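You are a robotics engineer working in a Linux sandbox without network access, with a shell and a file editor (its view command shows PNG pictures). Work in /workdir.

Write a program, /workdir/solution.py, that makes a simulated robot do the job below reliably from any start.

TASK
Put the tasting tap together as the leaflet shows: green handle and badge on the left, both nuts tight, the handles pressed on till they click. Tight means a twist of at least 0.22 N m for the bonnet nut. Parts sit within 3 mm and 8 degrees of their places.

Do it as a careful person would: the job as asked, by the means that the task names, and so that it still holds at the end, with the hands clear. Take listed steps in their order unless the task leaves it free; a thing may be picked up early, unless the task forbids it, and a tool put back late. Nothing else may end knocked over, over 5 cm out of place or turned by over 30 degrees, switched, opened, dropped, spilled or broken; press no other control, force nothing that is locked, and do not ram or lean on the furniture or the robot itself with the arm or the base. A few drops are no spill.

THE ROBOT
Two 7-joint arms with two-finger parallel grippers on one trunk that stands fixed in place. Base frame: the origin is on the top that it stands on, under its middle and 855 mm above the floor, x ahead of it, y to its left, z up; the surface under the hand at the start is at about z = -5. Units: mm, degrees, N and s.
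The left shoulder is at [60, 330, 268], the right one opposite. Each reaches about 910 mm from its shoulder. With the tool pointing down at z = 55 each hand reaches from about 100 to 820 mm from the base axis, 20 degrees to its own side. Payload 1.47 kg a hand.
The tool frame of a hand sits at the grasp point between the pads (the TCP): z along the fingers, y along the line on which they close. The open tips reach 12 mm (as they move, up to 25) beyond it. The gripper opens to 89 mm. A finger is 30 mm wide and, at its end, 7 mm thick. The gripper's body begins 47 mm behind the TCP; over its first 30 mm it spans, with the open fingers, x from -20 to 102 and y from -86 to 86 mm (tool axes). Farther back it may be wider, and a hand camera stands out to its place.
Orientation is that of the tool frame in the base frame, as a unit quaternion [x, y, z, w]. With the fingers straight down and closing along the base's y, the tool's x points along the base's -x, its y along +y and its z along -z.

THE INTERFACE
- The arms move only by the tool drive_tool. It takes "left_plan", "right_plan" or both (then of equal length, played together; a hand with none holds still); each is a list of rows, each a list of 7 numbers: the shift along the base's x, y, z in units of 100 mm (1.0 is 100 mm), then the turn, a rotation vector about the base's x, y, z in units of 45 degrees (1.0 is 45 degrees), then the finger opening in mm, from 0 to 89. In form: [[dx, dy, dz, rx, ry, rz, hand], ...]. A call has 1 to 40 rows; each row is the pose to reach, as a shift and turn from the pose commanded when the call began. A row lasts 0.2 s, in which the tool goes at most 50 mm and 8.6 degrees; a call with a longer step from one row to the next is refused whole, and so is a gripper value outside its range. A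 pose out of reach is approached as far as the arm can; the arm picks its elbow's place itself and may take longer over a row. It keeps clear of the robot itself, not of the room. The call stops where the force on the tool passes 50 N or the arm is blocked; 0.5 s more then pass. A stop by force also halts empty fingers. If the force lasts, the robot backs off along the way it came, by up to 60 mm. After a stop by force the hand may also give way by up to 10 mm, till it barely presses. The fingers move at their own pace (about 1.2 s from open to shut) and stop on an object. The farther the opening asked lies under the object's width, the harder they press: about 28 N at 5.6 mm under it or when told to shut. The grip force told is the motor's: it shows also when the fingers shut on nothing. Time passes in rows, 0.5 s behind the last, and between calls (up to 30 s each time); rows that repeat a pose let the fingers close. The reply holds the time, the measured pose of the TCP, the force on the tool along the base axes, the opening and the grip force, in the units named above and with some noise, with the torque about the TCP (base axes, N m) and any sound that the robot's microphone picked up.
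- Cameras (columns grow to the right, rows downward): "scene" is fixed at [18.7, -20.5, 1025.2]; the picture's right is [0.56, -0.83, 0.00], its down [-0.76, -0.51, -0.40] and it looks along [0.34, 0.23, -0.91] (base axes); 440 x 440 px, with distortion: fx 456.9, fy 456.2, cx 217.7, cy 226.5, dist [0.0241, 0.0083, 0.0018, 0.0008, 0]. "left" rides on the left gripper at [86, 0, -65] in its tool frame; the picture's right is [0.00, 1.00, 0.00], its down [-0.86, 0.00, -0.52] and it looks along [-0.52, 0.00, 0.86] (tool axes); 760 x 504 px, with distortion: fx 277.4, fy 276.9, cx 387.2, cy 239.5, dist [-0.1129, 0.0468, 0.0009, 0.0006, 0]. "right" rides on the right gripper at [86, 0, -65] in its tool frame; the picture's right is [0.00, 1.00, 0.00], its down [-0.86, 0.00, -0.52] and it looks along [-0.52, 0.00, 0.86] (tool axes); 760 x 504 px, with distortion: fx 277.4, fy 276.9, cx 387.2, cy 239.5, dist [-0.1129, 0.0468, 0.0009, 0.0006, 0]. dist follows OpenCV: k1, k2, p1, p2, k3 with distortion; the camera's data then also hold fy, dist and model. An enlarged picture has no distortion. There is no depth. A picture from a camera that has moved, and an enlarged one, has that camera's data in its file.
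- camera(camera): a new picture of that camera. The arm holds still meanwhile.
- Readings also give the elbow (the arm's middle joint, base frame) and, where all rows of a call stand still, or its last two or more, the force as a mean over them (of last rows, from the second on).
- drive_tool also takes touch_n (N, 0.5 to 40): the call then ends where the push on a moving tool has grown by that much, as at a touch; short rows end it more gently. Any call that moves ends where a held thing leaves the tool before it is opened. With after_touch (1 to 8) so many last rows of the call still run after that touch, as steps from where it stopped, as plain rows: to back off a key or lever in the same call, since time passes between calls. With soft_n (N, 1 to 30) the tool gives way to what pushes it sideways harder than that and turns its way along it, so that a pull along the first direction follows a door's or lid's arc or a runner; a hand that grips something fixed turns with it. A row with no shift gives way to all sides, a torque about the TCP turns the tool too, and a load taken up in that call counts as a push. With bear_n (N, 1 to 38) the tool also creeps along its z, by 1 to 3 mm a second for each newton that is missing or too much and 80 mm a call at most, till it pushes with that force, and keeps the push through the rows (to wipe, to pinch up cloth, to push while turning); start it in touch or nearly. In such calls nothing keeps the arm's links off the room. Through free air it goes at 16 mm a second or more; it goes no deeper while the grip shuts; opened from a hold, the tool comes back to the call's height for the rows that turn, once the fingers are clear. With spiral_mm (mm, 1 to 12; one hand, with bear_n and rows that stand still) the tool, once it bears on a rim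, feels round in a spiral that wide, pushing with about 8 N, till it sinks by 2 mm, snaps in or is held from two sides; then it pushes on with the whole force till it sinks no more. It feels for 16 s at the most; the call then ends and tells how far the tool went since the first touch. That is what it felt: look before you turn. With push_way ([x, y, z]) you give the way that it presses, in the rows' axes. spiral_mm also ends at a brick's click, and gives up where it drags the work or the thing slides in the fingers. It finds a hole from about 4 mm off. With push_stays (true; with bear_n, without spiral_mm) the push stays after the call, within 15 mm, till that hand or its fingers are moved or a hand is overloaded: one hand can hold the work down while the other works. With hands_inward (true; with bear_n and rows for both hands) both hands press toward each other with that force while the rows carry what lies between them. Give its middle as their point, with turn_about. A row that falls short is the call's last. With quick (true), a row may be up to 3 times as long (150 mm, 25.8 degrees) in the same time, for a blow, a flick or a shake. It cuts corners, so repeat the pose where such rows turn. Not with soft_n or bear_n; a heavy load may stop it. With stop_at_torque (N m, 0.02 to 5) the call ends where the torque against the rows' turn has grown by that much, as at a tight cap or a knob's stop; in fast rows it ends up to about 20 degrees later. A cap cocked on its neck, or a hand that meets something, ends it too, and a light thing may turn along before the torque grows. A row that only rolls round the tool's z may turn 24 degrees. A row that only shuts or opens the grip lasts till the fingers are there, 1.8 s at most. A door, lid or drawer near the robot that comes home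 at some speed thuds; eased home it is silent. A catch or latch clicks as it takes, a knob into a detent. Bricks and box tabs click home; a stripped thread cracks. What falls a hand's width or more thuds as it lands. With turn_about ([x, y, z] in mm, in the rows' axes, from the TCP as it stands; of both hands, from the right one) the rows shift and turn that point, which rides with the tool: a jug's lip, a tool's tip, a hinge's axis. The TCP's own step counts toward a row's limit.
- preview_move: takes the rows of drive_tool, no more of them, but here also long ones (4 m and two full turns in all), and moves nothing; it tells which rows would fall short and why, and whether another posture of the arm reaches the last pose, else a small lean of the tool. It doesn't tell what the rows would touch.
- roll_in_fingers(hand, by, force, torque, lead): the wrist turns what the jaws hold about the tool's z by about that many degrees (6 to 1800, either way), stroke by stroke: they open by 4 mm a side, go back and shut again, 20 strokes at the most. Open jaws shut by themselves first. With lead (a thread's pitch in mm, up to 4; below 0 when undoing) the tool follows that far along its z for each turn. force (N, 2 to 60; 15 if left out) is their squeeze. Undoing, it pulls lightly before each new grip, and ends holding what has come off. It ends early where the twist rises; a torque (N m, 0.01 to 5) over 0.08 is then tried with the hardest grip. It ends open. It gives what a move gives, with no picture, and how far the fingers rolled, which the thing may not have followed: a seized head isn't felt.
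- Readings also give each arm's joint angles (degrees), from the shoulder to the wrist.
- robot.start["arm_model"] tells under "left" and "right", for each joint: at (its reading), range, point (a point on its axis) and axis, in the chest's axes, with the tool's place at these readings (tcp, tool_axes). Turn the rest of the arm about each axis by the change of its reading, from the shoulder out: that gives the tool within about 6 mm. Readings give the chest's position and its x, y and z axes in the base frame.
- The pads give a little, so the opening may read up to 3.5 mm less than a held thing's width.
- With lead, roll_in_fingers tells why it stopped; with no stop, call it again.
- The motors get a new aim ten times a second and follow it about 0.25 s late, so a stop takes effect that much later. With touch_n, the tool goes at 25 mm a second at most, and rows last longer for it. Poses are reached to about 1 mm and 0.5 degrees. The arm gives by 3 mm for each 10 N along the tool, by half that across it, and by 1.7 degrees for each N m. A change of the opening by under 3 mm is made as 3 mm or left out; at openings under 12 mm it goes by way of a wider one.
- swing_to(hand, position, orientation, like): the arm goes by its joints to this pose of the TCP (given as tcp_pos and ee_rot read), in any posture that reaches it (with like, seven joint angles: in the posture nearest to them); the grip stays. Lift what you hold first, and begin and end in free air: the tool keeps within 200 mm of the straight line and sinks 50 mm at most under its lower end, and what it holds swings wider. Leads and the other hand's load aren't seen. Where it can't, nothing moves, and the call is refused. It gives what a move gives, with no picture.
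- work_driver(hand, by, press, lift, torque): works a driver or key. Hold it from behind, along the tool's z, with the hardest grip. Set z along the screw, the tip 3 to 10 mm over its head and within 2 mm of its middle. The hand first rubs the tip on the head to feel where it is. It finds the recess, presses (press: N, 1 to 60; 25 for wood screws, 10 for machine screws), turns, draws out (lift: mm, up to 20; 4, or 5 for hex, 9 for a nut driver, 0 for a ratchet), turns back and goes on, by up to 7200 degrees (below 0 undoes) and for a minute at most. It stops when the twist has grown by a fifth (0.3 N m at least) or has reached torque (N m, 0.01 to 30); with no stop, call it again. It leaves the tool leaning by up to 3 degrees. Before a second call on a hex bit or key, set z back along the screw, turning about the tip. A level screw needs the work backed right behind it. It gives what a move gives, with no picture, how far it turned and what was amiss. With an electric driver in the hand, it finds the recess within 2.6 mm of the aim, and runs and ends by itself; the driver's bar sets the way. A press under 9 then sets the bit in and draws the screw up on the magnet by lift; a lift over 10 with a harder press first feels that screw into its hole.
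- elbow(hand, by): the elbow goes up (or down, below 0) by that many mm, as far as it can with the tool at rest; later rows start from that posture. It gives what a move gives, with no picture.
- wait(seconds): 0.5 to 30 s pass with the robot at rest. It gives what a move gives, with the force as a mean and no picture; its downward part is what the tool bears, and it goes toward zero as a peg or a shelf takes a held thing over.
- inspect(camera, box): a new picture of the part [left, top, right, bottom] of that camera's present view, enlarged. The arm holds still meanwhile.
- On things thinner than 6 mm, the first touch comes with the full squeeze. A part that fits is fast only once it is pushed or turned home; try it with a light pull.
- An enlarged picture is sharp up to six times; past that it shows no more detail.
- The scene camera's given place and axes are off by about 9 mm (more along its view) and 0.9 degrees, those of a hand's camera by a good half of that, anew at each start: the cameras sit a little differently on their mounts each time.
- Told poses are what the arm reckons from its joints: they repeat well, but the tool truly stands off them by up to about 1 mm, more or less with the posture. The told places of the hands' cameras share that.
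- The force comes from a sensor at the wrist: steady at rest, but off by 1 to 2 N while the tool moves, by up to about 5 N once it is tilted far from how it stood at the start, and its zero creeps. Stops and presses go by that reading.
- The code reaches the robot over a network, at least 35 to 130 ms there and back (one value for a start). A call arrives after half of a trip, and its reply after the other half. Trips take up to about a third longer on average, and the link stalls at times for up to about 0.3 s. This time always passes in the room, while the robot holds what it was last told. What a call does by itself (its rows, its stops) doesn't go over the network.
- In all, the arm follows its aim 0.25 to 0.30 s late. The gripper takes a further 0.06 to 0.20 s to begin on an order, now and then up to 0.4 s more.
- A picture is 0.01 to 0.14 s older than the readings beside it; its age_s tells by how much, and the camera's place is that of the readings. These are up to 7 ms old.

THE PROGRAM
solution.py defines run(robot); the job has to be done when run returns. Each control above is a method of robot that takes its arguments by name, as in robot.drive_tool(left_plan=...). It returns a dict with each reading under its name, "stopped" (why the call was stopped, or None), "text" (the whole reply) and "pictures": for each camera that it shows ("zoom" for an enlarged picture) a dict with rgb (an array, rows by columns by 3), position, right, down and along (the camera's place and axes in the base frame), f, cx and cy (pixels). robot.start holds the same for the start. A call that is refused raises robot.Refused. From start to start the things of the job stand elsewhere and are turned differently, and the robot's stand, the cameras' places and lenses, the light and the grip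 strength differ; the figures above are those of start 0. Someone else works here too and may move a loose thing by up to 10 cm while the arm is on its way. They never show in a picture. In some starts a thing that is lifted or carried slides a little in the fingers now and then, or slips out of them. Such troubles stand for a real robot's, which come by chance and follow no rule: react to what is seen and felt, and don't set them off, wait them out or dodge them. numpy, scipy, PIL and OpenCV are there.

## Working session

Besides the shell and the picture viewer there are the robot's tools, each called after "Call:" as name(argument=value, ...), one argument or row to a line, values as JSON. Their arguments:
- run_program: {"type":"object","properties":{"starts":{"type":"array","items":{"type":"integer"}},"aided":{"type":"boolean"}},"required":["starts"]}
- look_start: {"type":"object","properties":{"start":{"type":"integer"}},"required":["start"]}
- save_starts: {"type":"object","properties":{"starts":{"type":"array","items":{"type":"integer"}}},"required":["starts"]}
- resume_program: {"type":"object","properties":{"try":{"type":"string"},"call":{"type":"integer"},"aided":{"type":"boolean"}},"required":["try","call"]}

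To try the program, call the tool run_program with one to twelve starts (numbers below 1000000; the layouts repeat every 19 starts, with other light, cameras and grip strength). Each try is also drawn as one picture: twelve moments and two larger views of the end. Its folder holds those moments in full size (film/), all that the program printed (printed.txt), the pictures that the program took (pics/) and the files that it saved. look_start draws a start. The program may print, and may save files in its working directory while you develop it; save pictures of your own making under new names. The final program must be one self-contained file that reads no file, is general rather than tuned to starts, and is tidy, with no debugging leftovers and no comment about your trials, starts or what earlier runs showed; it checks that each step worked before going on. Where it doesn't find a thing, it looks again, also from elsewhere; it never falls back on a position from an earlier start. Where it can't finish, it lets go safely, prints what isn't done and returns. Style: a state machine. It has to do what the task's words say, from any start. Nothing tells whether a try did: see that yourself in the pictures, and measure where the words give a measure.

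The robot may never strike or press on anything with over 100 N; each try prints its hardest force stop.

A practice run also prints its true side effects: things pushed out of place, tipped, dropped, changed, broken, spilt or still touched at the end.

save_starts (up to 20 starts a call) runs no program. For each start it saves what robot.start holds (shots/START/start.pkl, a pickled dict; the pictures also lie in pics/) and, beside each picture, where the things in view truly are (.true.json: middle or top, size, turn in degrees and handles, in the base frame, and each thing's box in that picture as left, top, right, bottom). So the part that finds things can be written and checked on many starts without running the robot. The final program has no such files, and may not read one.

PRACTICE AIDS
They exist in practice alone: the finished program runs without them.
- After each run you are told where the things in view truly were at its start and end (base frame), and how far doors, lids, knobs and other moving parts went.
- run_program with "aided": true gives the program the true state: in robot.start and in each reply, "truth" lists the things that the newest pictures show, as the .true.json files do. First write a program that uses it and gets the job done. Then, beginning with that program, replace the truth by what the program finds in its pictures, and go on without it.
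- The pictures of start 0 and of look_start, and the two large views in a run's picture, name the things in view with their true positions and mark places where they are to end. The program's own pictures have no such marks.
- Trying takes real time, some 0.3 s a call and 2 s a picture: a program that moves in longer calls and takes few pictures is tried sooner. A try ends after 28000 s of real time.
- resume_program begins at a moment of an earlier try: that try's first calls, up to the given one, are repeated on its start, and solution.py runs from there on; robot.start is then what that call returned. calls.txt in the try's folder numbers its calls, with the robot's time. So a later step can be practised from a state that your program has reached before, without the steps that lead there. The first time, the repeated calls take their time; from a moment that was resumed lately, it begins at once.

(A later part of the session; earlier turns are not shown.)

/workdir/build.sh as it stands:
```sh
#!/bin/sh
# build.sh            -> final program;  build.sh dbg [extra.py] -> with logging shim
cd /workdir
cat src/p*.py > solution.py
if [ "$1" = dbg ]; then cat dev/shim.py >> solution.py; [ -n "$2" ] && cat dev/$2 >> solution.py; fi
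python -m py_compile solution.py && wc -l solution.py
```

```bash
cd /workdir && cat src/p2_vision.py src/p3_arm.py
```

```text
# ---------------------------------------------------------------- vision

GREYS = ("white", "black", "steel")
PLAINNESS = ("red", "brass", "green", *GREYS)
CLEAR = 0.62    # a fit's score that leaves no doubt


def ramp(x, low, high):
    return np.clip((x - low) / (high - low), 0, 1)


def tint(rgb, colour):
    """How much each pixel looks like the named colour, from 0 to 1."""
    log = np.log(cv2.GaussianBlur(rgb, (0, 0), 0.8) + 4)
    red, blue = log[..., 0] - log[..., 1], log[..., 2] - log[..., 1]
    board = ramp(blue - red, 0.3, 0.4) * ramp(blue, 0.05, 0.12)
    if colour == "blue":
        return board
    if colour == "red":
        return ramp(red, 0.45, 0.6) * ramp(blue, -0.6, -0.45)
    if colour == "brass":
        return ramp(blue, -0.55, -0.7) * ramp(red, -0.1, 0.02) * ramp(red, 0.55, 0.45)
    if colour == "green":
        return ramp(red, -0.25, -0.4) * ramp(blue, -0.1, -0.2)
    grey = ramp(np.hypot(red, blue), 0.3, 0.2)
    lightness = log[..., 1] - np.median(log[..., 1][board > 0.5] if board.mean() > 0.05 else log[..., 1] - 0.6)
    if colour == "white":
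        return grey * ramp(lightness, 0.3, 0.6)
    if colour == "black":
        return grey * ramp(lightness, 0.5, 0.25)
    return grey


class View:
    """A picture, the pose of its camera and the hand that took it."""

    def __init__(self, picture, mount=EYE, tool=None, width=0.0, gains=1.0):
        self.picture, self.tool, self.width = picture, tool, width
        self.rgb = np.multiply(picture["rgb"], gains, dtype=np.float32)
        self.size = np.array(self.rgb.shape[1::-1])
        self.told = EYE.copy()
        self.told[:3] = np.transpose([picture[k] for k in ("right", "down", "along", "position")])
        self.pose = self.told @ mount
        self.eye = place(self.pose)

    def project(self, points):
        pic = self.picture
        p = (np.asarray(points, float) - self.eye) @ self.pose[:3, :3]
        x, y = (np.clip(p[..., i] / np.maximum(p[..., 2], 1), -3, 3) for i in (0, 1))
        if pic.get("dist") is not None:
            k1, k2, p1, p2 = pic["dist"][:4]
            r = x * x + y * y
            g = 1 + k1 * r + k2 * r * r
            x, y = x * g + 2 * p1 * x * y + p2 * (r + 2 * x * x), y * g + p1 * (r + 2 * y * y) + 2 * p2 * x * y
        return np.stack([pic["cx"] + pic["f"] * x, pic["cy"] + pic.get("fy", pic["f"]) * y], -1)

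    def shows(self, points):
        """Which points lie in the picture and not behind the hand."""
        uv = self.project(points)
        seen = ((uv > 2) & (uv < self.size - 3)).all(-1)
        if self.tool is not None:
            points, eye = apply(inv(self.tool), points), apply(inv(self.tool), [self.eye])
            for block in fingers(self.width - 1) + [PALM]:
                seen &= ~block.hides(points, eye)
        return seen

    def sample(self, image, uv):
        uv = uv.astype(np.float32)
        return cv2.remap(image, uv[..., 0], uv[..., 1], cv2.INTER_LINEAR, borderMode=cv2.BORDER_REPLICATE)

    def from_above(self, frame, low, high, z, pitch=1.0):
        """The picture laid on a level plane of frame: colours, what is seen, and the plane's points."""
        x, y = np.meshgrid(np.arange(low[0], high[0], pitch), np.arange(low[1], high[1], pitch))
        points = apply(frame, np.c_[x.ravel(), y.ravel(), np.full(x.size, z)])
        seen = self.shows(points).reshape(x.shape)
        points = points.reshape(x.shape + (3,))
        return self.sample(self.rgb, self.project(points)), seen, points


@dataclass
class Fit:
    pose: np.ndarray
    edges: float        # share of the outline that the picture bears out
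    colour: float       # share of the core that has the right colour
    stray: float        # distance from the guess, in sigmas
    points: int = 1     # how much of the outline is in view
    cover: float = 0.0  # share of the picture's right colour that lies within the outline

    @property
    def score(self):
        return self.edges - 0.3 * (1 - self.colour) ** 2 - 0.008 * self.stray ** 2

    @property
    def good(self):
        return self.score > 0.45 and (self.colour > 0.35 or self.edges > 0.75)


class Fitter:
    """Fits a shape to a view. The shape may move from a guess by sigma, along and about the axes of pivot."""

    def __init__(self, view, shape, guess, sigma, pivot=None):
        self.view, self.shape, self.sigma = view, shape, np.array(sigma, float)
        self.pivot = shift(*along(guess, shape.middle)) if pivot is None else pivot
        self.rest = inv(self.pivot) @ guess
        self.scale = view.picture["f"] / np.linalg.norm(along(guess, shape.middle) - view.eye)
        self.grain = shape.grain * max(4, self.scale)
        self.small = cv2.resize(view.rgb, None, fx=1 / self.grain, fy=1 / self.grain, interpolation=cv2.INTER_AREA)
        self.tint = tint(self.small, shape.colour)
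        self.smooth = np.sqrt(cv2.GaussianBlur(view.rgb, (0, 0), 0.45 * self.grain) + 4)
        self.noise = 0.08 + 2.5 * np.median(np.linalg.norm(self.smooth[::4, 2:] - self.smooth[::4, :-2], axis=2))

    def pose(self, x):
        return self.pivot @ twist(x * self.sigma) @ self.rest

    def pixels(self, x, points):
        return self.view.project(apply(self.pose(x), points))

    def outline(self, x):
        """The shape's visible edge points, their pixels, their normals and how x moves them along those."""
        pose = self.pose(x)
        eye = apply(inv(pose), [self.view.eye])[0]
        points, ways = map(np.concatenate, zip(*(body.edges(eye) for body in self.shape.bodies)))
        seen = self.view.shows(apply(pose, points))
        for body in self.shape.bodies:
            seen &= ~body.hides(points, eye)
        points, ways = points[seen], ways[seen]
        uv = self.pixels(x, points)
        normals = unit(self.pixels(x, points + 0.1 * ways) - uv)[:, ::-1] * [1, -1]
        slopes = ((self.pixels(x + 0.01 * np.eye(6), points) - uv) * normals).sum(-1).T / 0.01
        return points, uv, normals, slopes

    def edge_maps(self):
        """Strength of the picture's edges in eight directions."""
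        image = np.sqrt(cv2.GaussianBlur(self.small, (0, 0), 0.6) + 4)
        gx, gy = cv2.Sobel(image, -1, 1, 0), cv2.Sobel(image, -1, 0, 1)
        xx, xy, yy = (gx * gx).sum(2), (gx * gy).sum(2), (gy * gy).sum(2)
        size = np.sqrt(xx + yy) + 1e-6
        ridge = np.maximum(size - 0.8 * cv2.GaussianBlur(size, (0, 0), 2.5), 0)
        strength = ridge ** 2 / (ridge ** 2 + (2 * np.median(size) + 0.3) ** 2)
        return [(strength * ((xx * c * c + 2 * xy * c * s + yy * s * s) / size ** 2) ** 4).astype(np.float32)
                for c, s in ((np.cos(a), np.sin(a)) for a in np.arange(8) * np.pi / 8)]

    def cells(self, x, points):
        uv = np.clip((self.pixels(x, points) + 0.5) / self.grain, 0, np.subtract(self.tint.shape[::-1], 1)).astype(int)
        return uv[..., 1], uv[..., 0]

    def search(self, rng):
        """Coarse to fine random search for the pose whose edges and colour agree best with the picture."""
        maps, core = self.edge_maps(), self.shape.core
        core = core[self.view.shows(apply(self.pose(np.zeros(6)), core))]
        best, tries = np.zeros(6), rng.normal(size=(3000, 6)) * rng.uniform(0.3, 1.6, (3000, 1))
        for blur in (5, 3, 2, 1, 1):
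            points, _, normals, slopes = self.outline(best)
            if len(points) < 20:
                break
            soft = np.array([cv2.GaussianBlur(cv2.dilate(m, np.ones((blur | 1,) * 2)), (0, 0), 0.7 * blur) for m in maps])
            some = rng.permutation(len(points))[:160]
            directions = np.rint(heading(normals[some]) / 22.5).astype(int) % 8
            score = soft[(directions, *self.cells(tries, points[some]))].mean(1) - 0.004 * (tries ** 2).sum(1)
            score += 0.25 * self.tint[self.cells(tries, core)].sum(1) / max(len(core), 1)
            parents = tries[np.argsort(-score)[:50]]
            best = parents[0]
            stiffness = slopes.T @ slopes / (len(points) * (0.35 * blur * self.grain) ** 2) + 4 * np.eye(6)
            jitter = rng.multivariate_normal(np.zeros(6), inv(stiffness), 1000)
            tries = np.r_[parents, np.repeat(parents, 20, 0) + jitter]
        return best

    def nearest_edges(self, uv, normals, reach):
        """Offsets along the normals to the picture's edges, and how clear these are."""
        t = np.arange(-int(reach) - 2, int(reach) + 3)
        lines = uv[:, None] + normals[:, None] * t[:, None]
        across = normals[:, None, ::-1] * [1, -1] * self.grain
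        profile = sum(self.view.sample(self.smooth, lines + k * across) for k in (-1, 0, 1)) / 3
        slope = np.linalg.norm(profile[:, 2:] - profile[:, :-2], axis=2)
        left, mid, right = slope[:, :-2], slope[:, 1:-1], slope[:, 2:]
        clear = mid ** 2 / (mid ** 2 + self.noise ** 2) * (mid >= left) * (mid >= right)
        pick = np.arange(len(uv)), (clear * mid ** 0.3 * np.exp(-(t[2:-2] / reach) ** 2)).argmax(1)
        fine = 0.5 * (left - right) / np.minimum(left - 2 * mid + right, -1e-6)
        return t[2:-2][pick[1]] + np.clip(fine[pick], -1, 1), clear[pick]

    def fit(self, tries=1):
        rng = np.random.default_rng(0)
        return max((self.refine(self.search(rng)) for _ in range(tries)), key=lambda fit: fit.score)

    def refine(self, x):
        """Draws the outline onto the nearest edges."""
        for reach in (3, 2.5, 2, 2, 2, 2):
            points, uv, normals, slopes = self.outline(x)
            if len(points) < 20:
                return Fit(self.pose(x), 0.0, 0.0, 0.0)
            offsets, clear = self.nearest_edges(uv, normals, reach * self.grain)
            agree = clear / (1 + (offsets / self.grain) ** 4)
            weighted = slopes.T * agree / (0.8 * self.grain) ** 2
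            x = x + np.linalg.solve(weighted @ slopes + np.eye(6), weighted @ offsets - x)
        core = self.shape.core[self.view.shows(apply(self.pose(x), self.shape.core))]
        hull = cv2.convexHull(np.stack(self.cells(x, self.shape.extent)[::-1], -1).astype(np.int32))
        return Fit(self.pose(x), agree.mean(), self.tint[self.cells(x, core)].sum() / max(len(core), 1), np.linalg.norm(x), len(points),
                   (cv2.fillConvexPoly(0 * self.tint, hull, 1) * self.tint).sum() / (self.tint.sum() + 1))


# ---------------------------------------------------------------- the arms

class Trouble(Exception):
    """A step didn't go as it should."""


class Chain:
    """Kinematics of one arm, for many postures at once."""

    def __init__(self, start, side):
        model = start["arm_model"][side]
        chest = EYE.copy()
        chest[:3] = np.transpose([*start["chest axes"], start["chest position"]])
        self.zero = np.array(model["at"], float)
        self.points = apply(chest, model["point"])
        self.axes = unit(np.array(model["axis"], float)) @ chest[:3, :3].T
        self.tool = chest @ np.r_[np.transpose([*model["tool_axes"], model["tcp"]]), EYE[3:]]
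        self.limits = np.array(model["range"], float) + [4, -4]
        self.limits[3] = 45, 178        # neither stretched out nor folded against the shoulder
        self.limits[5, 1] = 135         # the camera keeps off the forearm

    def forward(self, q):
        """Tool poses, and a point on and the direction of each joint's axis."""
        m = np.tile(EYE, (len(q), 1, 1))
        points, axes = [], []
        for point, axis, turned in zip(self.points, self.axes, (q - self.zero).T):
            points.append(m[:, :3, :3] @ point + place(m))
            axes.append(m[:, :3, :3] @ axis)
            joint = twist(turned[:, None] * np.r_[0, 0, 0, axis])
            joint[:, :3, 3] = point - joint[:, :3, :3] @ point
            m = m @ joint
        return m @ self.tool, np.stack(points, 1), np.stack(axes, 1)

    def follow(self, q, goals, free=1, rounds=3):
        """The least joint motion that takes the tools to goals, as the controller makes it; NaN if there is none."""
        lost = np.isnan(q).any(1)
        q = np.where(lost[:, None], self.zero, q)
        for _ in range(rounds + 1):
            tool, points, axes = self.forward(q)
            turned = Rotation.from_matrix(goals[..., :3, :3] @ np.swapaxes(tool[:, :3, :3], 1, 2)).as_rotvec()
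            error = np.c_[place(goals) - place(tool), 200 * turned]
            slopes = np.concatenate([np.cross(axes, place(tool)[:, None] - points), 200 * axes], 2).swapaxes(1, 2) * free
            pull = np.linalg.solve(slopes @ slopes.swapaxes(1, 2) + 25 * np.eye(6), error[..., None])
            step = np.degrees(slopes.swapaxes(1, 2) @ pull)[..., 0]
            q = q + step / np.maximum(1, np.abs(step[:, :6]).max(1, keepdims=True) / 25)
        return np.where((lost | (np.linalg.norm(error, axis=1) > 1))[:, None], np.nan, q)

    def postures(self, goals):
        """For each goal, postures with the elbow at several places."""
        seeds = np.array([[0, -20, elbow, 120, 0, 60, 0] for elbow in (0, -20, 20, -42, 42, -65, 65)], float)
        q = np.tile(seeds, (len(goals), 1))
        goals = np.repeat(goals, len(seeds), 0)
        q[:, 0] = self.axes[0, 2] * heading(along(goals, -250) - self.points[0]) - q[:, 2]
        tool, _, axes = self.forward(q)
        have, want = tool[:, :3, 0], goals[:, :3, 0]
        q[:, 6] = np.degrees(np.arctan2((np.cross(have, want) * axes[:, 6]).sum(1), (have * want).sum(1)))
        return wrap(self.follow(q, goals, [1, 1, 0, 1, 1, 1, 1], 10)).reshape(-1, len(seeds), 7)

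    def slack(self, q):
        """Degrees left to the nearest joint limit."""
        return np.nan_to_num(np.minimum(q - self.limits[:, 0], self.limits[:, 1] - q).min(-1), nan=-90.0)

    def links(self, q):
        """Balls (x, y, z, radius) that cover the arm, from the shoulder to the flange."""
        tool, points, axes = self.forward(q)
        shoulder, elbow, wrist = points[:, 1], points[:, 3], points[:, 5]
        upper = unit(points[:, 2] - shoulder)
        fore = axes[:, 4] * np.sign((axes[:, 4] * (wrist - elbow)).sum(1, keepdims=True))
        cover = [(shoulder + 95 * axes[:, 1], 52), (shoulder + 95 * axes[:, 1] + 100 * upper, 50), (shoulder, 58),
                 (shoulder + 130 * upper, 55), (shoulder + 220 * upper, 52), (elbow, 58), (elbow + 95 * axes[:, 3], 54),
                 ((elbow + wrist) / 2 - 85 * fore + 65 * axes[:, 3], 54), (wrist - 170 * fore, 58),
                 (wrist - 110 * fore, 52), (wrist - 55 * fore, 52), (wrist, 56), (wrist - 55 * axes[:, 5], 50),
                 (along(tool, -250) - 50 * axes[:, 5], 54), (along(tool, -250), 58), (along(tool, -185), 50)]
        return np.stack([np.c_[centre, np.full(len(q), r)] for centre, r in cover], 1)


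class Arm:
    """One arm with its gripper and camera. It keeps track of the commanded pose, which the rows refer to."""

    def __init__(self, robot, side):
        self.robot, self.side = robot, side
        self.sign = 1 if side == "left" else -1
        self.chain = Chain(robot.start, side)
        self.mount, self.tower, self.gains = EYE, EYE, 1.0
        self.sounds = ""
        self.read(robot.start)
        self.camera_on_tool = inv(self.tool) @ View(robot.start["pictures"][side]).told
        self.aim, self.opening = self.tool, min(self.width, 89.0)

    @property
    def release(self):
        """The opening at which the fingers are clear of what they hold."""
        return min(self.width + 14, 89.0)

    def read(self, reply):
        self.tool = twist([*reply[self.side + "_tcp_pos"], *Rotation.from_quat(reply[self.side + "_ee_rot"]).as_rotvec(degrees=True)])
        self.q = np.array(reply[self.side + "_joint angles"], float)
        self.force = np.array(reply[self.side + "_ft_force"], float)
        self.width = reply[self.side + "_width"]
        self.sounds += str(reply.get("heard", ""))
        self.still = False
        return reply["stopped"]

    def drive(self, steps, **options):
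        rows = [[*(step[:3] / 100), *(step[3:] / 45), self.opening] for step in np.array(steps, float)]
        return self.read(self.robot.drive_tool(**{self.side + "_plan": np.array(rows).tolist()}, **options))

    def line(self, goal, stride=35.0, touch=None):
        """Goes straight to goal, at most stride mm a row. Returns why it stopped short, if it did."""
        step = step_between(self.aim, goal)
        count = int(np.clip(np.ceil(max(np.linalg.norm(step[:3]) / stride, np.linalg.norm(step[3:]) / 7)), 1, 40))
        return self.trace(np.linspace(0 * step, step, count + 1)[1:], touch)

    def trace(self, steps, touch=None):
        """Goes through steps from the commanded pose, one a row."""
        stopped, step = self.drive(steps, **({"touch_n": touch} if touch else {})), steps[-1]
        done = (place(self.tool) - place(self.aim)) @ step[:3] / max(step[:3] @ step[:3], 1e-9) if stopped and touch else 1
        self.aim = stepped(self.aim, done * step)
        if np.linalg.norm(place(self.tool) - place(self.aim)) > 2 and (stopped or np.linalg.norm(self.force) < 6):
            self.aim = self.tool
        return stopped

    def bear(self, force, **options):
        """Presses straight down with that force."""
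        self.drive(np.zeros((8, 6)), bear_n=force, push_way=[0, 0, -1], **options)
        self.aim = self.tool

    def lift(self, height, stride=25.0):
        return self.line(shift(z=height) @ self.aim, stride)

    def swing(self, q):
        goal = self.chain.forward(q[None])[0][0]
        turned = Rotation.from_matrix(goal[:3, :3])
        stopped = self.read(self.robot.swing_to(hand=self.side, position=place(goal).tolist(),
                                                orientation=turned.as_quat().tolist(), like=q.tolist()))
        self.aim = self.tool if stopped else twist([*place(goal), *turned.as_rotvec(degrees=True)])
        return stopped

    def grip(self, opening):
        """Sets the opening and waits till the fingers stand still."""
        self.opening = opening
        for _ in range(4):
            before = self.width
            self.drive(np.zeros((2, 6)))
            if abs(self.width - opening) < 1 or abs(self.width - before) < 0.4:
                break

    def settle(self):
        """Lets the hand come to rest, as a picture is a little older than the pose told with it."""
        if not self.still:
            self.read(self.robot.wait(seconds=0.5))
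            self.still = True

    def camera(self):
        self.settle()
        return View(self.robot.camera(camera=self.side)["pictures"][self.side], self.mount, self.tool, self.width, self.gains)

    def lens(self):
        """The camera's present geometry, without taking a picture."""
        view = View(self.robot.start["pictures"][self.side], EYE, self.tool, self.width)
        view.pose = self.tool @ self.camera_on_tool @ self.mount
        view.eye = place(view.pose)
        return view

    def zoom(self, points, margin):
        """An enlarged picture of points and of margin mm round them."""
        self.settle()
        lens = self.lens()
        uv = lens.project((np.asarray(points)[:, None] + margin * np.r_[lens.pose[:3, :2].T, -lens.pose[:3, :2].T]).reshape(-1, 3))
        low, high = np.clip(uv.min(0), 0, lens.size), np.clip(uv.max(0), 0, lens.size)
        half = lens.size * np.clip(((high - low) / lens.size).max(), 1 / 6, 0.98) / 2
        middle = np.clip((low + high) / 2, half, lens.size - half)
        reply = self.robot.inspect(camera=self.side, box=[int(v) for v in (*(middle - half), *(middle + half))])
        return View(reply["pictures"]["zoom"], self.mount, self.tool, self.width, self.gains)

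    def measure(self, shape, guess, *sigmas, pivot=None):
        """Fits a shape near a guess. Each further, wider sigma is believed only if it fits clearly better."""
        view = self.zoom(apply(guess, shape.extent), 2 * max(sigmas[-1][:3]) + 3)
        fits = [Fitter(view, shape, guess, sigma, pivot).fit(4) for sigma in sigmas]
        return fits[np.argmax([fit.score * min(fit.points / fits[0].points, 1) - 0.06 * rank for rank, fit in enumerate(fits)])]
```

```bash
cd /workdir && cat src/p4_plan.py
```

```text
# ---------------------------------------------------------------- planning

# The bench's bay round the board, in the tower's frame: bench top, board, tower base, tray, the board's rail,
# side frame, the leaning leaflet in three steps, the back frame, and the strip where the drinks are kept.
FAR = 3000
BAY = np.array([((-FAR, -FAR, -FAR), (FAR, FAR, -9)), ((*BOARD[0], -FAR), (*BOARD[1], 0)), ((*BASE[0], 0), (*BASE[1], 12)),
                ((-98, -89, 0), (-13, 89, 21)), ((140, -340, 0), (FAR, 340, 26)), ((-135, 390, 0), (FAR, FAR, FAR)),
                ((165, -FAR, 0), (FAR, FAR, 90)), ((205, -FAR, 0), (FAR, FAR, 180)), ((255, -FAR, 0), (FAR, FAR, 270)),
                ((315, -FAR, 0), (FAR, FAR, FAR)), ((-10, -FAR, -9), (FAR, -485, 270)), ((-125, -FAR, -9), (FAR, -485, 165))], float)
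TOWER = np.concatenate([rod((58, 0, 20), (58, 0, 150), 27), rod((58, -72, 163), (58, 72, 163), 29),
                        rod((58, -30, 194), (58, 30, 194), 12)] + [moved(tap, np.r_[
                            rod((0, 0, 150), (0, 0, 168), 15), rod((10, 0, 163), (62, 0, 163), 13),
                            rod((-5, 0, 143), (-20, 0, 116), 7)]) for tap in TAPS.values()])
BOTTLES = np.concatenate([rod((x, y, -5), (x, y, 235), 37.5, 0.45) for x, y in ((28, -471), (126, -463))])
MAST = np.r_[rod((35, 0, 20), (35, 0, 90), 65), rod((35, 0, 150), (35, 0, 800), 25)]
RUNG, SIDESTEPS = shift(z=30), np.array([shift(x, y, z) for x, y, z in hoops((30, 0))])


def box_gap(points, low, high):
    out = np.maximum(low - points, points - high)
    return np.linalg.norm(np.maximum(out, 0), axis=-1) + np.minimum(out.max(-1), 0)


def ball_gap(some, others):
    """Least distance between a set of balls (on the last axis but one) and other balls."""
    apart = np.linalg.norm(some[..., :, None, :3] - others[..., None, :, :3], axis=-1)
    return (apart - some[..., :, None, 3] - others[..., None, :, 3]).min((-1, -2))


class Planner:
    """Finds postures and ways for one arm that keep clear of the bay, of the robot and of the given balls.
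    The more troubles there have been, the more it varies its choices."""

    def __init__(self, arm, other, balls, troubles):
        self.arm, self.chain, self.to_tower, self.troubles = arm, arm.chain, inv(arm.tower), troubles
        self.balls = np.concatenate([balls, moved(arm.tower, np.r_[TOWER, BOTTLES]), MAST,
                                     other.chain.links(other.q[None])[0], moved(other.tool, HAND_BALLS)])
        self.column = rod(self.chain.points[0] * [1, 1, 0], self.chain.points[0], 45)

    def bay_gap(self, points):
        points = points @ self.to_tower[:3, :3].T + place(self.to_tower)
        return np.min([box_gap(points, low, high) for low, high in BAY], 0)

    def hand_gaps(self, tools, width):
        """Least distance of the fingers' ends from the bay, and any other least distance of the hand."""
        blocks = fingers(width) + HAND
        dots = np.concatenate([block.dots(16 if block.high[2] > 0 else 40) for block in blocks])
        bay = self.bay_gap(apply(tools, dots))
        near = np.linalg.norm(self.balls[:, :3] - along(tools, -70)[:, None], axis=2).min(0) < 190 + self.balls[:, 3]
        centres, radii = apply(inv(tools), self.balls[near, :3]), self.balls[near, 3]
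        gaps = [(box_gap(centres, block.low, block.high) - radii).min(1, initial=60) for block in blocks]
        return bay[:, dots[:, 2] > 0].min(1), np.min(gaps + [bay[:, dots[:, 2] <= 0].min(1)], 0)

    def arm_gap(self, q):
        links = self.chain.links(q)
        hand = np.concatenate([links[:, -5:], moved(self.chain.forward(q)[0], HAND_BALLS * [1, 1, 1, 0.7])], 1)
        return np.min([(self.bay_gap(links[:, 3:, :3]) - links[:, 3:, 3]).min(1), ball_gap(links[:, 3:], self.balls),
                       ball_gap(hand, self.column), ball_gap(hand, links[:, :4])], 0)

    def rate(self, paths, widths, margin):
        """Rates paths of tool poses. Gives each posture's cost, infinite if it won't do, and its joints at the path's start."""
        cost = np.where(angle(paths[:, -1, :3, 2], -UP) < 100, 0.0, np.inf)
        for k in range(paths.shape[1] - 1, -1, -1):
            for width in widths:
                live = np.flatnonzero(np.isfinite(cost))
                if len(live):
                    tips, rest = self.hand_gaps(paths[live, k], width)
                    cost[live] = np.maximum(cost[live], np.where((tips > 0) & (rest > margin), 8 / (np.maximum(rest, 0) + 2), np.inf))
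        live = np.flatnonzero(np.isfinite(cost))
        ends = self.chain.postures(paths[live if len(live) else [0], -1])
        total, joints = np.full((len(paths), ends.shape[1]), np.inf), np.zeros((len(paths),) + ends.shape[1:])
        which, posture = np.nonzero(self.chain.slack(ends[:len(live)]) > 0)
        if len(which):
            q, slack, gap = ends[which, posture], np.inf, np.inf
            for k in range(paths.shape[1] - 1, -1, -1):
                q = self.chain.follow(q, paths[live[which], k])
                slack = np.minimum(slack, self.chain.slack(q))
                if k in (0, paths.shape[1] - 1):
                    gap = np.minimum(gap, self.arm_gap(np.nan_to_num(q)))
            strain = np.abs(q - ends[which, posture]).max(1) / 30 + np.abs(q[:, 2]) / 150 + (q[:, 4] / 120) ** 4
            rating = cost[live[which]] + 30 / (np.abs(gap) + 5) + 5 / (np.abs(slack) + 3) + strain
            total[live[which], posture] = np.where((slack > 0) & (gap > 8), rating, np.inf)
            joints[live[which], posture] = np.nan_to_num(q)
        return total, joints

    def choices(self, paths, widths, penalty=0.0, margin=1.0):
        """(cost, index of the path, joints at its start) of all that will do, the best first."""
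        cost, joints = self.rate(paths, widths, margin)
        whim = np.clip(self.troubles - 1, 0, 3) * np.random.default_rng(self.troubles).random(len(cost))
        cost = cost + (penalty + whim)[:, None]
        order = zip(*np.unravel_index(np.argsort(cost, axis=None), cost.shape))
        return [(cost[i, j], i, joints[i, j]) for i, j in order if np.isfinite(cost[i, j])]

    def blindness(self, tools, point):
        """A cost for what stands between the camera and a point."""
        eyes = place(tools @ self.arm.camera_on_tool)[..., None, :]
        share = np.linspace(0.1, 0.8, 7)[:, None]
        cone = eyes + share * (point - eyes)
        near = self.balls[np.linalg.norm(self.balls[:, :3] - point, axis=1).argsort()[:50]]
        return np.clip(-ball_gap(np.concatenate([cone, 20 * share + 0 * cone[..., :1]], -1), near), 0, 20) / 4

    def takes(self, part, handling, room):
        """Ways to take a part with the fingers opened that much wider than it, the best first."""
        found = []
        for width in dict.fromkeys(hold.width for hold in handling.holds):
            options = [(hold, grip) for hold in handling.holds if hold.width == width
                       for grip in handling.alike(hold.grip) if angle((part.pose @ grip)[:3, 2], -UP) < 65]
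            if options:
                opening, paths = min(width + room, 89), np.array([way_down(part.pose @ grip) for _, grip in options])
                penalty = self.blindness(paths[:, :2], part.middle).max(1) + [hold.cost + 20 / room for hold, _ in options]
                found += [Take(cost, self.arm, part, *options[i], q, opening) for cost, i, q in self.choices(paths, [opening, width], penalty)]
        return sorted(found, key=lambda take: take.cost)

    def transfers(self, takes, seat, handling):
        """The best of takes after which the part can be put on seat, each with the posture to do that from."""
        found = []
        for hold in dict.fromkeys(take.hold for take in takes if take.hold.seats):
            mine = [take for take in takes if take.hold is hold][:25]
            if found and mine[0].cost > min(take.cost for take in found):
                break
            grips = handling.alike(hold.grip)
            puts = self.choices(np.array([way_in(seat, handling, grip) for grip in grips]), [hold.width + 14])
            pairs = [replace(take, then=q, cost=take.cost + cost + handling.reversal(grips[i], take.grip)
                             + apart(self.arm.q, take.q) + apart(take.q, q)) for take, (cost, i, q) in product(mine, puts[:25])]
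            found += sorted(pairs, key=lambda take: take.cost)[:12:3]
        return sorted(found, key=lambda take: take.cost)

    def gaps(self, q, width, load):
        """For each posture, how far the fingers' ends, the hand, the arm and the load keep off anything."""
        tools = self.chain.forward(q)[0]
        gaps = [*self.hand_gaps(tools, width), self.arm_gap(q) - 2]
        if load is not None:
            balls = moved(tools, load)
            gaps += [ball_gap(balls, self.balls), (self.bay_gap(balls[..., :3]) - balls[..., 3]).min(1)]
        return np.transpose(gaps)

    def climb(self, q, width, load=None):
        """Postures along a rise from q, as far as that is free. Low down, it steps aside from what is above."""
        ladder, least = [q], np.minimum(self.gaps(q[None], width, load) - 1, 2)

        def step(q, shifts):
            q = self.chain.follow(q, shifts @ self.chain.forward(q)[0])
            return np.nan_to_num(q), np.minimum((self.gaps(np.nan_to_num(q), width, load) - least).min(1), 20 * (self.chain.slack(q) + 2))

        while len(ladder) < 17 and (height := self.chain.forward(ladder[-1][None])[0][0, 2, 3]) < 440:
            q, room = step(ladder[-1][None], RUNG)
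            if room[0] < 0 and height < 200:
                q, room = step(np.tile(ladder[-1], (len(SIDESTEPS), 1)), SIDESTEPS)
                room = np.where(room < 0, room, FAR + step(q, RUNG @ RUNG)[1])
            if room.max() < 0:
                break
            ladder.append(q[room.argmax()])
        return np.array(ladder)

    def free(self, q0, q1, width, load):
        """Whether the straight way in joint space is clear."""
        gaps = self.gaps(np.linspace(q0, q1, 3 + int(np.abs((q1 - q0) * [1, 1, 1, 1, 1, 1, 0.4]).max() / 4)), width, load)
        out = 2 * np.arange(len(gaps))[:, None] - 2
        return (gaps >= np.minimum(18, np.minimum(gaps[0] + out, gaps[-1] + out[::-1]))).all()

    def route(self, q0, q1, width, load=None, level=0):
        """A rise from q0, postures to swing through and a descent to q1, as near a level as is free; or None."""
        up, down = self.climb(q0, width, load), self.climb(q1, width, load)
        off_up, off_down = (np.abs(self.chain.forward(ladder)[0][:, 2, 3] - level) for ladder in (up, down))
        pairs = {(min(i, len(up) - 1), min(j, len(down) - 1)) for i, j in product((0, 1, 3, 5, 7, 9, 11, 13, 16), repeat=2)}
        for i, j in sorted(pairs, key=lambda pair: off_up[pair[0]] + off_down[pair[1]]):
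            if self.free(up[i], down[j], width, load):
                return up[:i + 1], [], down[j::-1]
        stops = np.array([self.arm.tower @ shift(x, self.arm.sign * y, z) @ turn(z=spin) @ turn(x=180)
                          for x, y, z, spin in product((-40, 70), (60, 200), (300, 410), (0, 90, 180, 270))])
        detours = sorted((q for _, _, q in self.choices(stops[:, None], [width])), key=lambda q: apart(q0, q) + apart(q, q1))
        for q in detours[:40]:
            i = next((i for i in range(len(up))[::-3] if self.free(up[i], q, width, load)), None)
            j = next((j for j in range(len(down))[::-3] if i is not None and self.free(q, down[j], width, load)), None)
            if j is not None:
                return up[:i + 1], [q], down[j::-1]
        return None

    def halves(self, q0, q1):
        """Splits a swing till each piece keeps near its chord."""
        start, middle, end = place(self.chain.forward(np.linspace(q0, q1, 3))[0])
        bulge = middle - (start + end) / 2
        if np.linalg.norm(bulge) < 90 and bulge[2] > -25:
            return [q1]
        return self.halves(q0, (q0 + q1) / 2) + self.halves((q0 + q1) / 2, q1)

    def walk(self, ladder):
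        """Moves the hand along the rungs of a rise or descent. Returns why it stopped short, if it did."""
        rungs = place(self.chain.forward(ladder)[0])
        return self.arm.trace(np.c_[rungs[1:] - rungs[0], 0 * rungs[1:]]) if len(ladder) > 1 else None

    def travel(self, q, load=None):
        """Takes the arm to posture q. A load goes by a low way, unless the swing is wide or refused. False if there is no way."""
        arm, width, goal = self.arm, max(self.arm.width, self.arm.opening), self.chain.forward(q[None])[0]
        wide = np.abs(q - arm.q)[2:6].max() > 60
        for level in (470,) if wide else (240 if load is None else 0, 470):
            way = self.route(arm.q, q, width, load, level)
            if way is None:
                break
            up, detour, down = way
            stopped = self.walk(up)
            try:
                for a, b in pairwise([up[-1], *detour, down[0]]):
                    for piece in self.halves(a, b):
                        stopped = stopped or arm.swing(piece)
            except arm.robot.Refused:
                continue
            if not stopped and np.abs(arm.q - down[0]).max() > 20:
                end = self.chain.follow(arm.q[None], goal, rounds=8)[0]
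                if self.chain.slack(end) < 0 or not self.free(arm.q, end, width, load) or self.arm_gap(end[None]) < 5:
                    break
            stopped = stopped or self.walk(down)
            if stopped or np.linalg.norm(place(arm.tool) - place(goal)) > 5:
                raise Trouble(f"the {arm.side} arm stopped on its way ({stopped})")
            return True
        return False

    def back_off(self):
        """Lifts the hand off what it touches, as far as there is room."""
        arm = self.arm
        if arm.tool[2, 3] < 380:
            arm.lift(15, 8)
            self.walk(self.climb(arm.q, arm.width)[:3])


@dataclass(eq=False)
class Take:
    """A way to take a part: the grip, the posture and opening to start from, and the posture to carry it to."""
    cost: float
    arm: Arm
    part: Part
    hold: Hold
    grip: np.ndarray
    q: np.ndarray
    opening: float
    then: np.ndarray = None


def apart(q0, q1):
    """Cost of the swing between two postures."""
    return np.abs(q1 - q0).max() / 200 + np.abs(q1 - q0)[:6].max() / 200


def way_down(tool, height=70.0):
    """Tool poses from above to a grasp, as steeply as the plane of the fingers allows."""
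    y = tool[:3, 1]
    poses = np.tile(tool, (4, 1, 1))
    poses[:, :3, 3] += np.outer([height, height / 2, height / 5, 0], unit(UP - y[2] * y))
    return poses


def tipped(part, grip, by):
    """The pose of a tool that holds a part, when that is tipped up on its far edge by some degrees."""
    tool, points = part.pose @ grip, apply(part.pose, part.shape.extent)
    ahead = unit(tool[:3, 2] * [1, 1, 0])
    edge = shift(*points[np.argmax(points @ (ahead - UP))])
    return edge @ turn(*by * np.cross(UP, ahead)) @ inv(edge) @ tool


def way_in(seat, handling, grip):
    """Tool poses that take a part, held with grip, to where it rests on its seat."""
    marks = np.array(handling.way_in + [(0, 0, handling.proud)], float)
    marks = np.concatenate([spread(a, b, 30)[:-1] for a, b in pairwise(marks)] + [marks[-1:]])
    return seat @ twist(np.c_[marks, 0 * marks]) @ grip
```

```bash
cd /workdir && cat src/p5_find.py
```

```text
# ---------------------------------------------------------------- finding things

# How far a part may be shifted and turned from where it is thought to be
IN_HOLDER, RESTING, ANYHOW = (2, 2, 0.3, 0.1, 0.1, 1.5), (4, 4, 0.6, 0.6, 0.6, 8), (5, 5, 6, 12, 12, 12)


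def within(points, corners, margin=0.0):
    low, high = corners
    return ((points[..., :2] > np.subtract(low, margin)) & (points[..., :2] < np.add(high, margin))).all(-1)


def find_board(views):
    """The tower's rough pose from where the blue board shows, and how well that fits, from 0 to 1."""
    pitch, blue = 4.0, []
    for view in views:
        colours, seen, points = view.from_above(EYE, (-60, -760), (860, 860), 4, pitch)
        blue.append(tint(colours, "blue") * seen)
    blue = np.mean(blue, 0).astype(np.float32)
    spots = np.stack(np.meshgrid(np.arange(-300, 301, pitch), np.arange(-420, 421, pitch)), -1)
    fits = []
    for yaw in np.arange(-40, 40.1, 1.0):
        local = spots @ turn(z=yaw)[:2, :2]
        board = within(local, BOARD) & (local[..., 0] < RAIL) & ~within(local, BASE)
        pattern = np.where(board, 1.0, -1.5 * within(local, BOARD, 40)) / board.sum()
        _, score, _, (i, j) = cv2.minMaxLoc(cv2.matchTemplate(blue, pattern.astype(np.float32), cv2.TM_CCORR))
        fits.append((shift(*points[j + spots.shape[0] // 2, i + spots.shape[1] // 2]) @ turn(z=yaw), score))
    return max(fits, key=lambda fit: fit[1])


def colour_cast(view, tower):
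    """How much more red, green and blue than usual the board shows."""
    colours, seen, points = view.from_above(tower, *BOARD, 0, 4.0)
    bare = colours[seen & ~within(apply(inv(tower), points), BASE, 20)]
    return np.clip(np.median((bare + 1) / (bare[:, 1:2] + 1), 0) / BOARD_COLOUR, 0.8, 1.25) if len(bare) else 1.0


class Calibration:
    """Finds the tower and how a camera sits on its hand, from looks at both collars from several sides."""
    BETWEEN = shift(-30, 0, COLLAR_Z)
    TOPS = np.array([(0, -57.5, 16), (0, 57.5, 16)])
    SIGMA = np.array([3, 3, 7, 0.4, 0.4, 0.4, 15, 15, 8, 0.02, 0.02, 3])

    def __init__(self, arm):
        self.arm, self.rough, self.looks, self.error = arm, arm.tower, [], np.inf

    def poses(self, x):
        mount, tower = twist((x * self.SIGMA).reshape(2, 6))
        return mount, self.rough @ tower

    def misfit(self, x):
        mount, tower = self.poses(x)
        misses = np.array([np.cross(apply(inv(camera @ mount) @ tower @ self.BETWEEN, self.TOPS), rays) for camera, rays in self.looks])
        return np.r_[misses.mean(1), 2 * (misses[:, 0] - misses[:, 1])].ravel()

    def look(self):
        arm = self.arm
        guess = arm.tower @ self.BETWEEN
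        view = arm.zoom(apply(guess, COLLARS.extent), 15 if self.looks else 35)
        fit = Fitter(view, COLLARS, guess, (9, 9, 6, 0.7, 0.5, 2)).fit(3)
        if fit.good:
            self.looks.append((view.told, unit(apply(inv(view.pose) @ fit.pose, self.TOPS))))
            x = least_squares(lambda x: np.r_[self.misfit(x) / 0.4, x], np.zeros(12)).x
            arm.mount, arm.tower = self.poses(x)
            self.error = np.abs(self.misfit(x)).max()


def ground(points):
    """Height of the bench, the board, the tower's base or the tray under points of the tower's frame."""
    return np.max([np.where(within(points, (low[:2], high[:2])), high[2], -FAR) for low, high in BAY[:4]], 0)


class Closeup:
    """An enlarged picture of where a part is thought to be, and what can be made out in it."""

    def __init__(self, arm, guesses):
        self.shape, self.guesses, self.to_tower = guesses[0].shape, guesses, inv(arm.tower)
        self.view = arm.zoom(np.concatenate([apply(part.pose, self.shape.extent) for part in guesses]), 8 + self.shape.size / 5)

    def hover(self, pose):
        """How far the part would be above anything that could bear it; below 0, how deep it would be sunk in."""
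        gaps = [box_gap(apply(self.to_tower @ pose, self.shape.extent), low, high).min() for low, high in BAY[:5]]
        return min(*gaps[:3], max(min(gaps), 0))

    def grounded(self, pose):
        """The pose moved along the line of sight till the part rests on something."""
        sight = self.view.eye - along(pose, self.shape.middle)
        return shift(*-self.hover(pose) * sight / sight[2]) @ pose

    def judge(self, pose, sigma):
        """Fits the part near a pose. Gives its merit, the part with a score that allows for how likely it is to lie so, and the fit."""
        fit = Fitter(self.view, self.shape.look(pose), pose, sigma).fit()
        doubt = np.interp(self.hover(fit.pose), [-20, -1, 2, 30], [0.4, 0, 0, 0.12]) * (sigma != IN_HOLDER) + 0.04 * (sigma == ANYHOW)
        doubt += 0.5 * (self.shape.middle > TALL and angle(fit.pose[:3, 2], UP) > 135)
        doubt += 0.5 * ramp(self.view.shows(apply(fit.pose, self.shape.extent)).mean(), 0.6, 0.2)
        return fit.score - doubt + 0.25 * (fit.cover + fit.colour), Part(self.shape, fit.pose, sigma, fit.score - doubt), fit

    def part(self):
        """The part at or near one of the guesses, or None."""
        verdicts = []
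        for guess in self.guesses:
            verdicts.append(self.judge(guess.pose, guess.sigma))
            if guess.sigma == IN_HOLDER and verdicts[-1][1].score > 0.6:
                return verdicts[-1][1]
        merit, part, fit = max(verdicts, key=itemgetter(0))
        while fit.score > 0.3 and part.sigma != IN_HOLDER:
            poses = [part.pose, self.grounded(part.pose)] + [part.pose @ echo for echo in self.shape.echoes]
            best = max((self.judge(*case) for case in product(poses, {part.sigma, ANYHOW})), key=itemgetter(0))
            if best[0] < merit + 0.01:
                break
            merit, part, fit = best
        if self.hover(part.pose) < 0:
            part.pose = self.grounded(part.pose)
        return part if fit.good and part.score > 0.45 else None


class Search:
    """Looks for loose parts: colours in one view suggest where they are, enlarged pictures confirm it."""

    def __init__(self, arm, view, before, known):
        self.arm, self.view = arm, view
        spots = np.stack(np.meshgrid(np.arange(-300.0, 260, 4), arm.sign * np.arange(-110.0, 480, 4), 0.0), -1).reshape(-1, 3)
        spots[:, 2] = ground(spots)
        self.spots = spots[view.shows(apply(arm.tower, spots)) & ((spots[:, 0] < RAIL) | (spots[:, 1] < BOARD[0][1]))]
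        self.telling = np.maximum(self.board(), self.changes(before))
        self.open = np.ones(view.rgb.shape[:2], np.float32)
        self.explain(known)

    def board(self):
        """Where the blue board lies in the picture."""
        blue = within(self.spots, BOARD, -6) & ~within(self.spots, BASE, 6)
        board = np.zeros(self.view.rgb.shape[:2], np.float32)
        u, v = self.view.project(apply(self.arm.tower, self.spots[blue])).astype(int).T
        board[v, u] = 1
        return cv2.morphologyEx(board, cv2.MORPH_CLOSE, np.ones((7, 7)))

    def changes(self, before):
        """Where the picture differs from an earlier one from the same place."""
        marks = apply(self.arm.tower, self.spots[::37])
        warp = cv2.findHomography(before.project(marks), self.view.project(marks))[0]
        now, then = (np.log(cv2.GaussianBlur(rgb, (0, 0), 0.9) + 15) for rgb in (
            self.view.rgb, cv2.warpPerspective(before.rgb, warp, self.view.size.tolist(), borderMode=cv2.BORDER_REPLICATE)))
        then += np.median(now - then, (0, 1))
        excess = np.maximum(now - cv2.dilate(then, None), cv2.erode(then, None) - now).mean(2)
        return cv2.morphologyEx(ramp(excess, 0.03, 0.08), cv2.MORPH_CLOSE, np.ones((9, 9)))

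    def explain(self, balls):
        """Leaves out what these balls cover."""
        radii = self.view.picture["f"] * balls[:, 3] / np.linalg.norm(balls[:, :3] - self.view.eye, axis=1)
        for uv, radius in zip(self.view.project(balls[:, :3]), radii):
            cv2.circle(self.open, np.clip(uv, -9999, 9999).astype(int).tolist(), int(radius + 1), 0, -1)

    def share(self, mask, shape, poses):
        """How much of the shape's core the mask covers, at each pose."""
        return self.view.sample(mask, self.view.project(apply(poses.reshape(-1, 4, 4), shape.core))).mean(1)

    def mask(self, shape):
        """Where the shape's colour shows. Shades of grey tell something only against the board or where they are new."""
        mask = tint(self.view.rgb, shape.colour) * self.open
        if shape.colour in GREYS:
            mask *= self.telling
        if shape.colour == "steel":
            lightness = np.log(cv2.GaussianBlur(self.view.rgb.min(2), (0, 0), 0.8) + 15)
            streaks = ramp(cv2.morphologyEx(lightness, cv2.MORPH_TOPHAT, np.ones((11, 11))), 0.12, 0.3)
            mask *= streaks * (1 - 0.5 * tint(self.view.rgb, "black"))
        too_wide = ramp(cv2.GaussianBlur(mask, (0, 0), shape.size / 4), 0.3, 1.0)
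        return cv2.GaussianBlur(mask, (0, 0), 0.8) * (1 - too_wide)

    def guesses(self, shape):
        """Parts that the colours suggest: in the holders first, then resting anywhere in any way they can."""
        view, tower, mask = self.view, self.arm.tower, self.mask(shape)
        held = [Part(shape, tower @ shift(*spot), IN_HOLDER) for spot in HOLDERS.get(shape, ()) if spot[1] * self.arm.sign > 0]
        voted = [(1 + self.share(mask, shape, part.pose)[0], part) for part in held if view.shows([part.middle])[0]]
        near = cv2.dilate(mask, np.ones((9, 9)))
        for (tilt, headings), sigma in [*product(shape.rests, [RESTING]), *product(shape.perches, [ANYHOW])]:
            turns = np.array([shape.resting(tilt, a) for a in headings])
            uv = np.clip(view.project(apply(tower, self.spots + along(turns[0], shape.middle))), 0, view.size - 1).astype(int)
            spots = self.spots[near[uv[:, 1], uv[:, 0]] > 0.35]
            spots = spots[::1 + len(spots) * len(headings) // 30000]
            poses = (tower @ twist(np.c_[spots, 0 * spots])[:, None] @ turns).reshape(-1, 4, 4) if len(spots) else tower[None]
            votes = self.share(mask, shape.look(tilt), poses)
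            for _ in range(8):
                best = poses[votes.argmax()]
                if votes.max() > 0.3:
                    voted.append((votes.max(), Part(shape, best, sigma)))
                same = np.linalg.norm(along(poses, shape.middle) - along(best, shape.middle), axis=1) < 30
                alike = (angle(poses[:, :3, 2], best[:3, 2]) < 50) | (votes < 0.75 * votes.max())
                votes[same & alike] = 0
        return [part for _, part in sorted(voted, key=lambda vote: -vote[0])]

    def parts(self, shape, count):
        """Up to count parts of this shape, the clearest first."""
        view, guesses, found = self.view, self.guesses(shape), []
        while sum(part.score > CLEAR for part in found) < count:
            guesses = [part for part in guesses if self.share(self.open, shape, part.pose) > 0.4]
            if not guesses:
                break
            ray = unit(guesses[0].middle - view.eye)
            rivals = [part for part in guesses if np.linalg.norm(np.cross(part.middle - view.eye, ray)) < 30]
            guesses = [part for part in guesses if part not in rivals]
            if part := Closeup(self.arm, rivals).part():
                found.append(part)
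                if part.score > CLEAR:
                    self.explain(part.balls)
        return clearest(found, count)


def clearest(parts, count):
    """That many of the parts at the most, none of them twice, the clearest first."""
    parts = sorted(parts, key=lambda part: -part.score)
    return [part for i, part in enumerate(parts) if all(np.linalg.norm(part.middle - other.middle) > 12 for other in parts[:i])][:count]
```

```bash
cd /workdir && ./build.sh && rm -rf /tmp/src_027 && cp -r src /tmp/src_027 && md5sum solution.py && (python -m pyflakes solution.py 2>&1 | head); df -h /workdir /tmp | cat
```

```text
1700 solution.py
f7fcadb8cbd6f038dc611d271fc0a4a8  solution.py
python3.13: No module named pyflakes
Filesystem      Size  Used Avail Use% Mounted on
/dev/vda        252G  8.3G   73G  11% /
/dev/vda        252G  8.3G   73G  11% /
```

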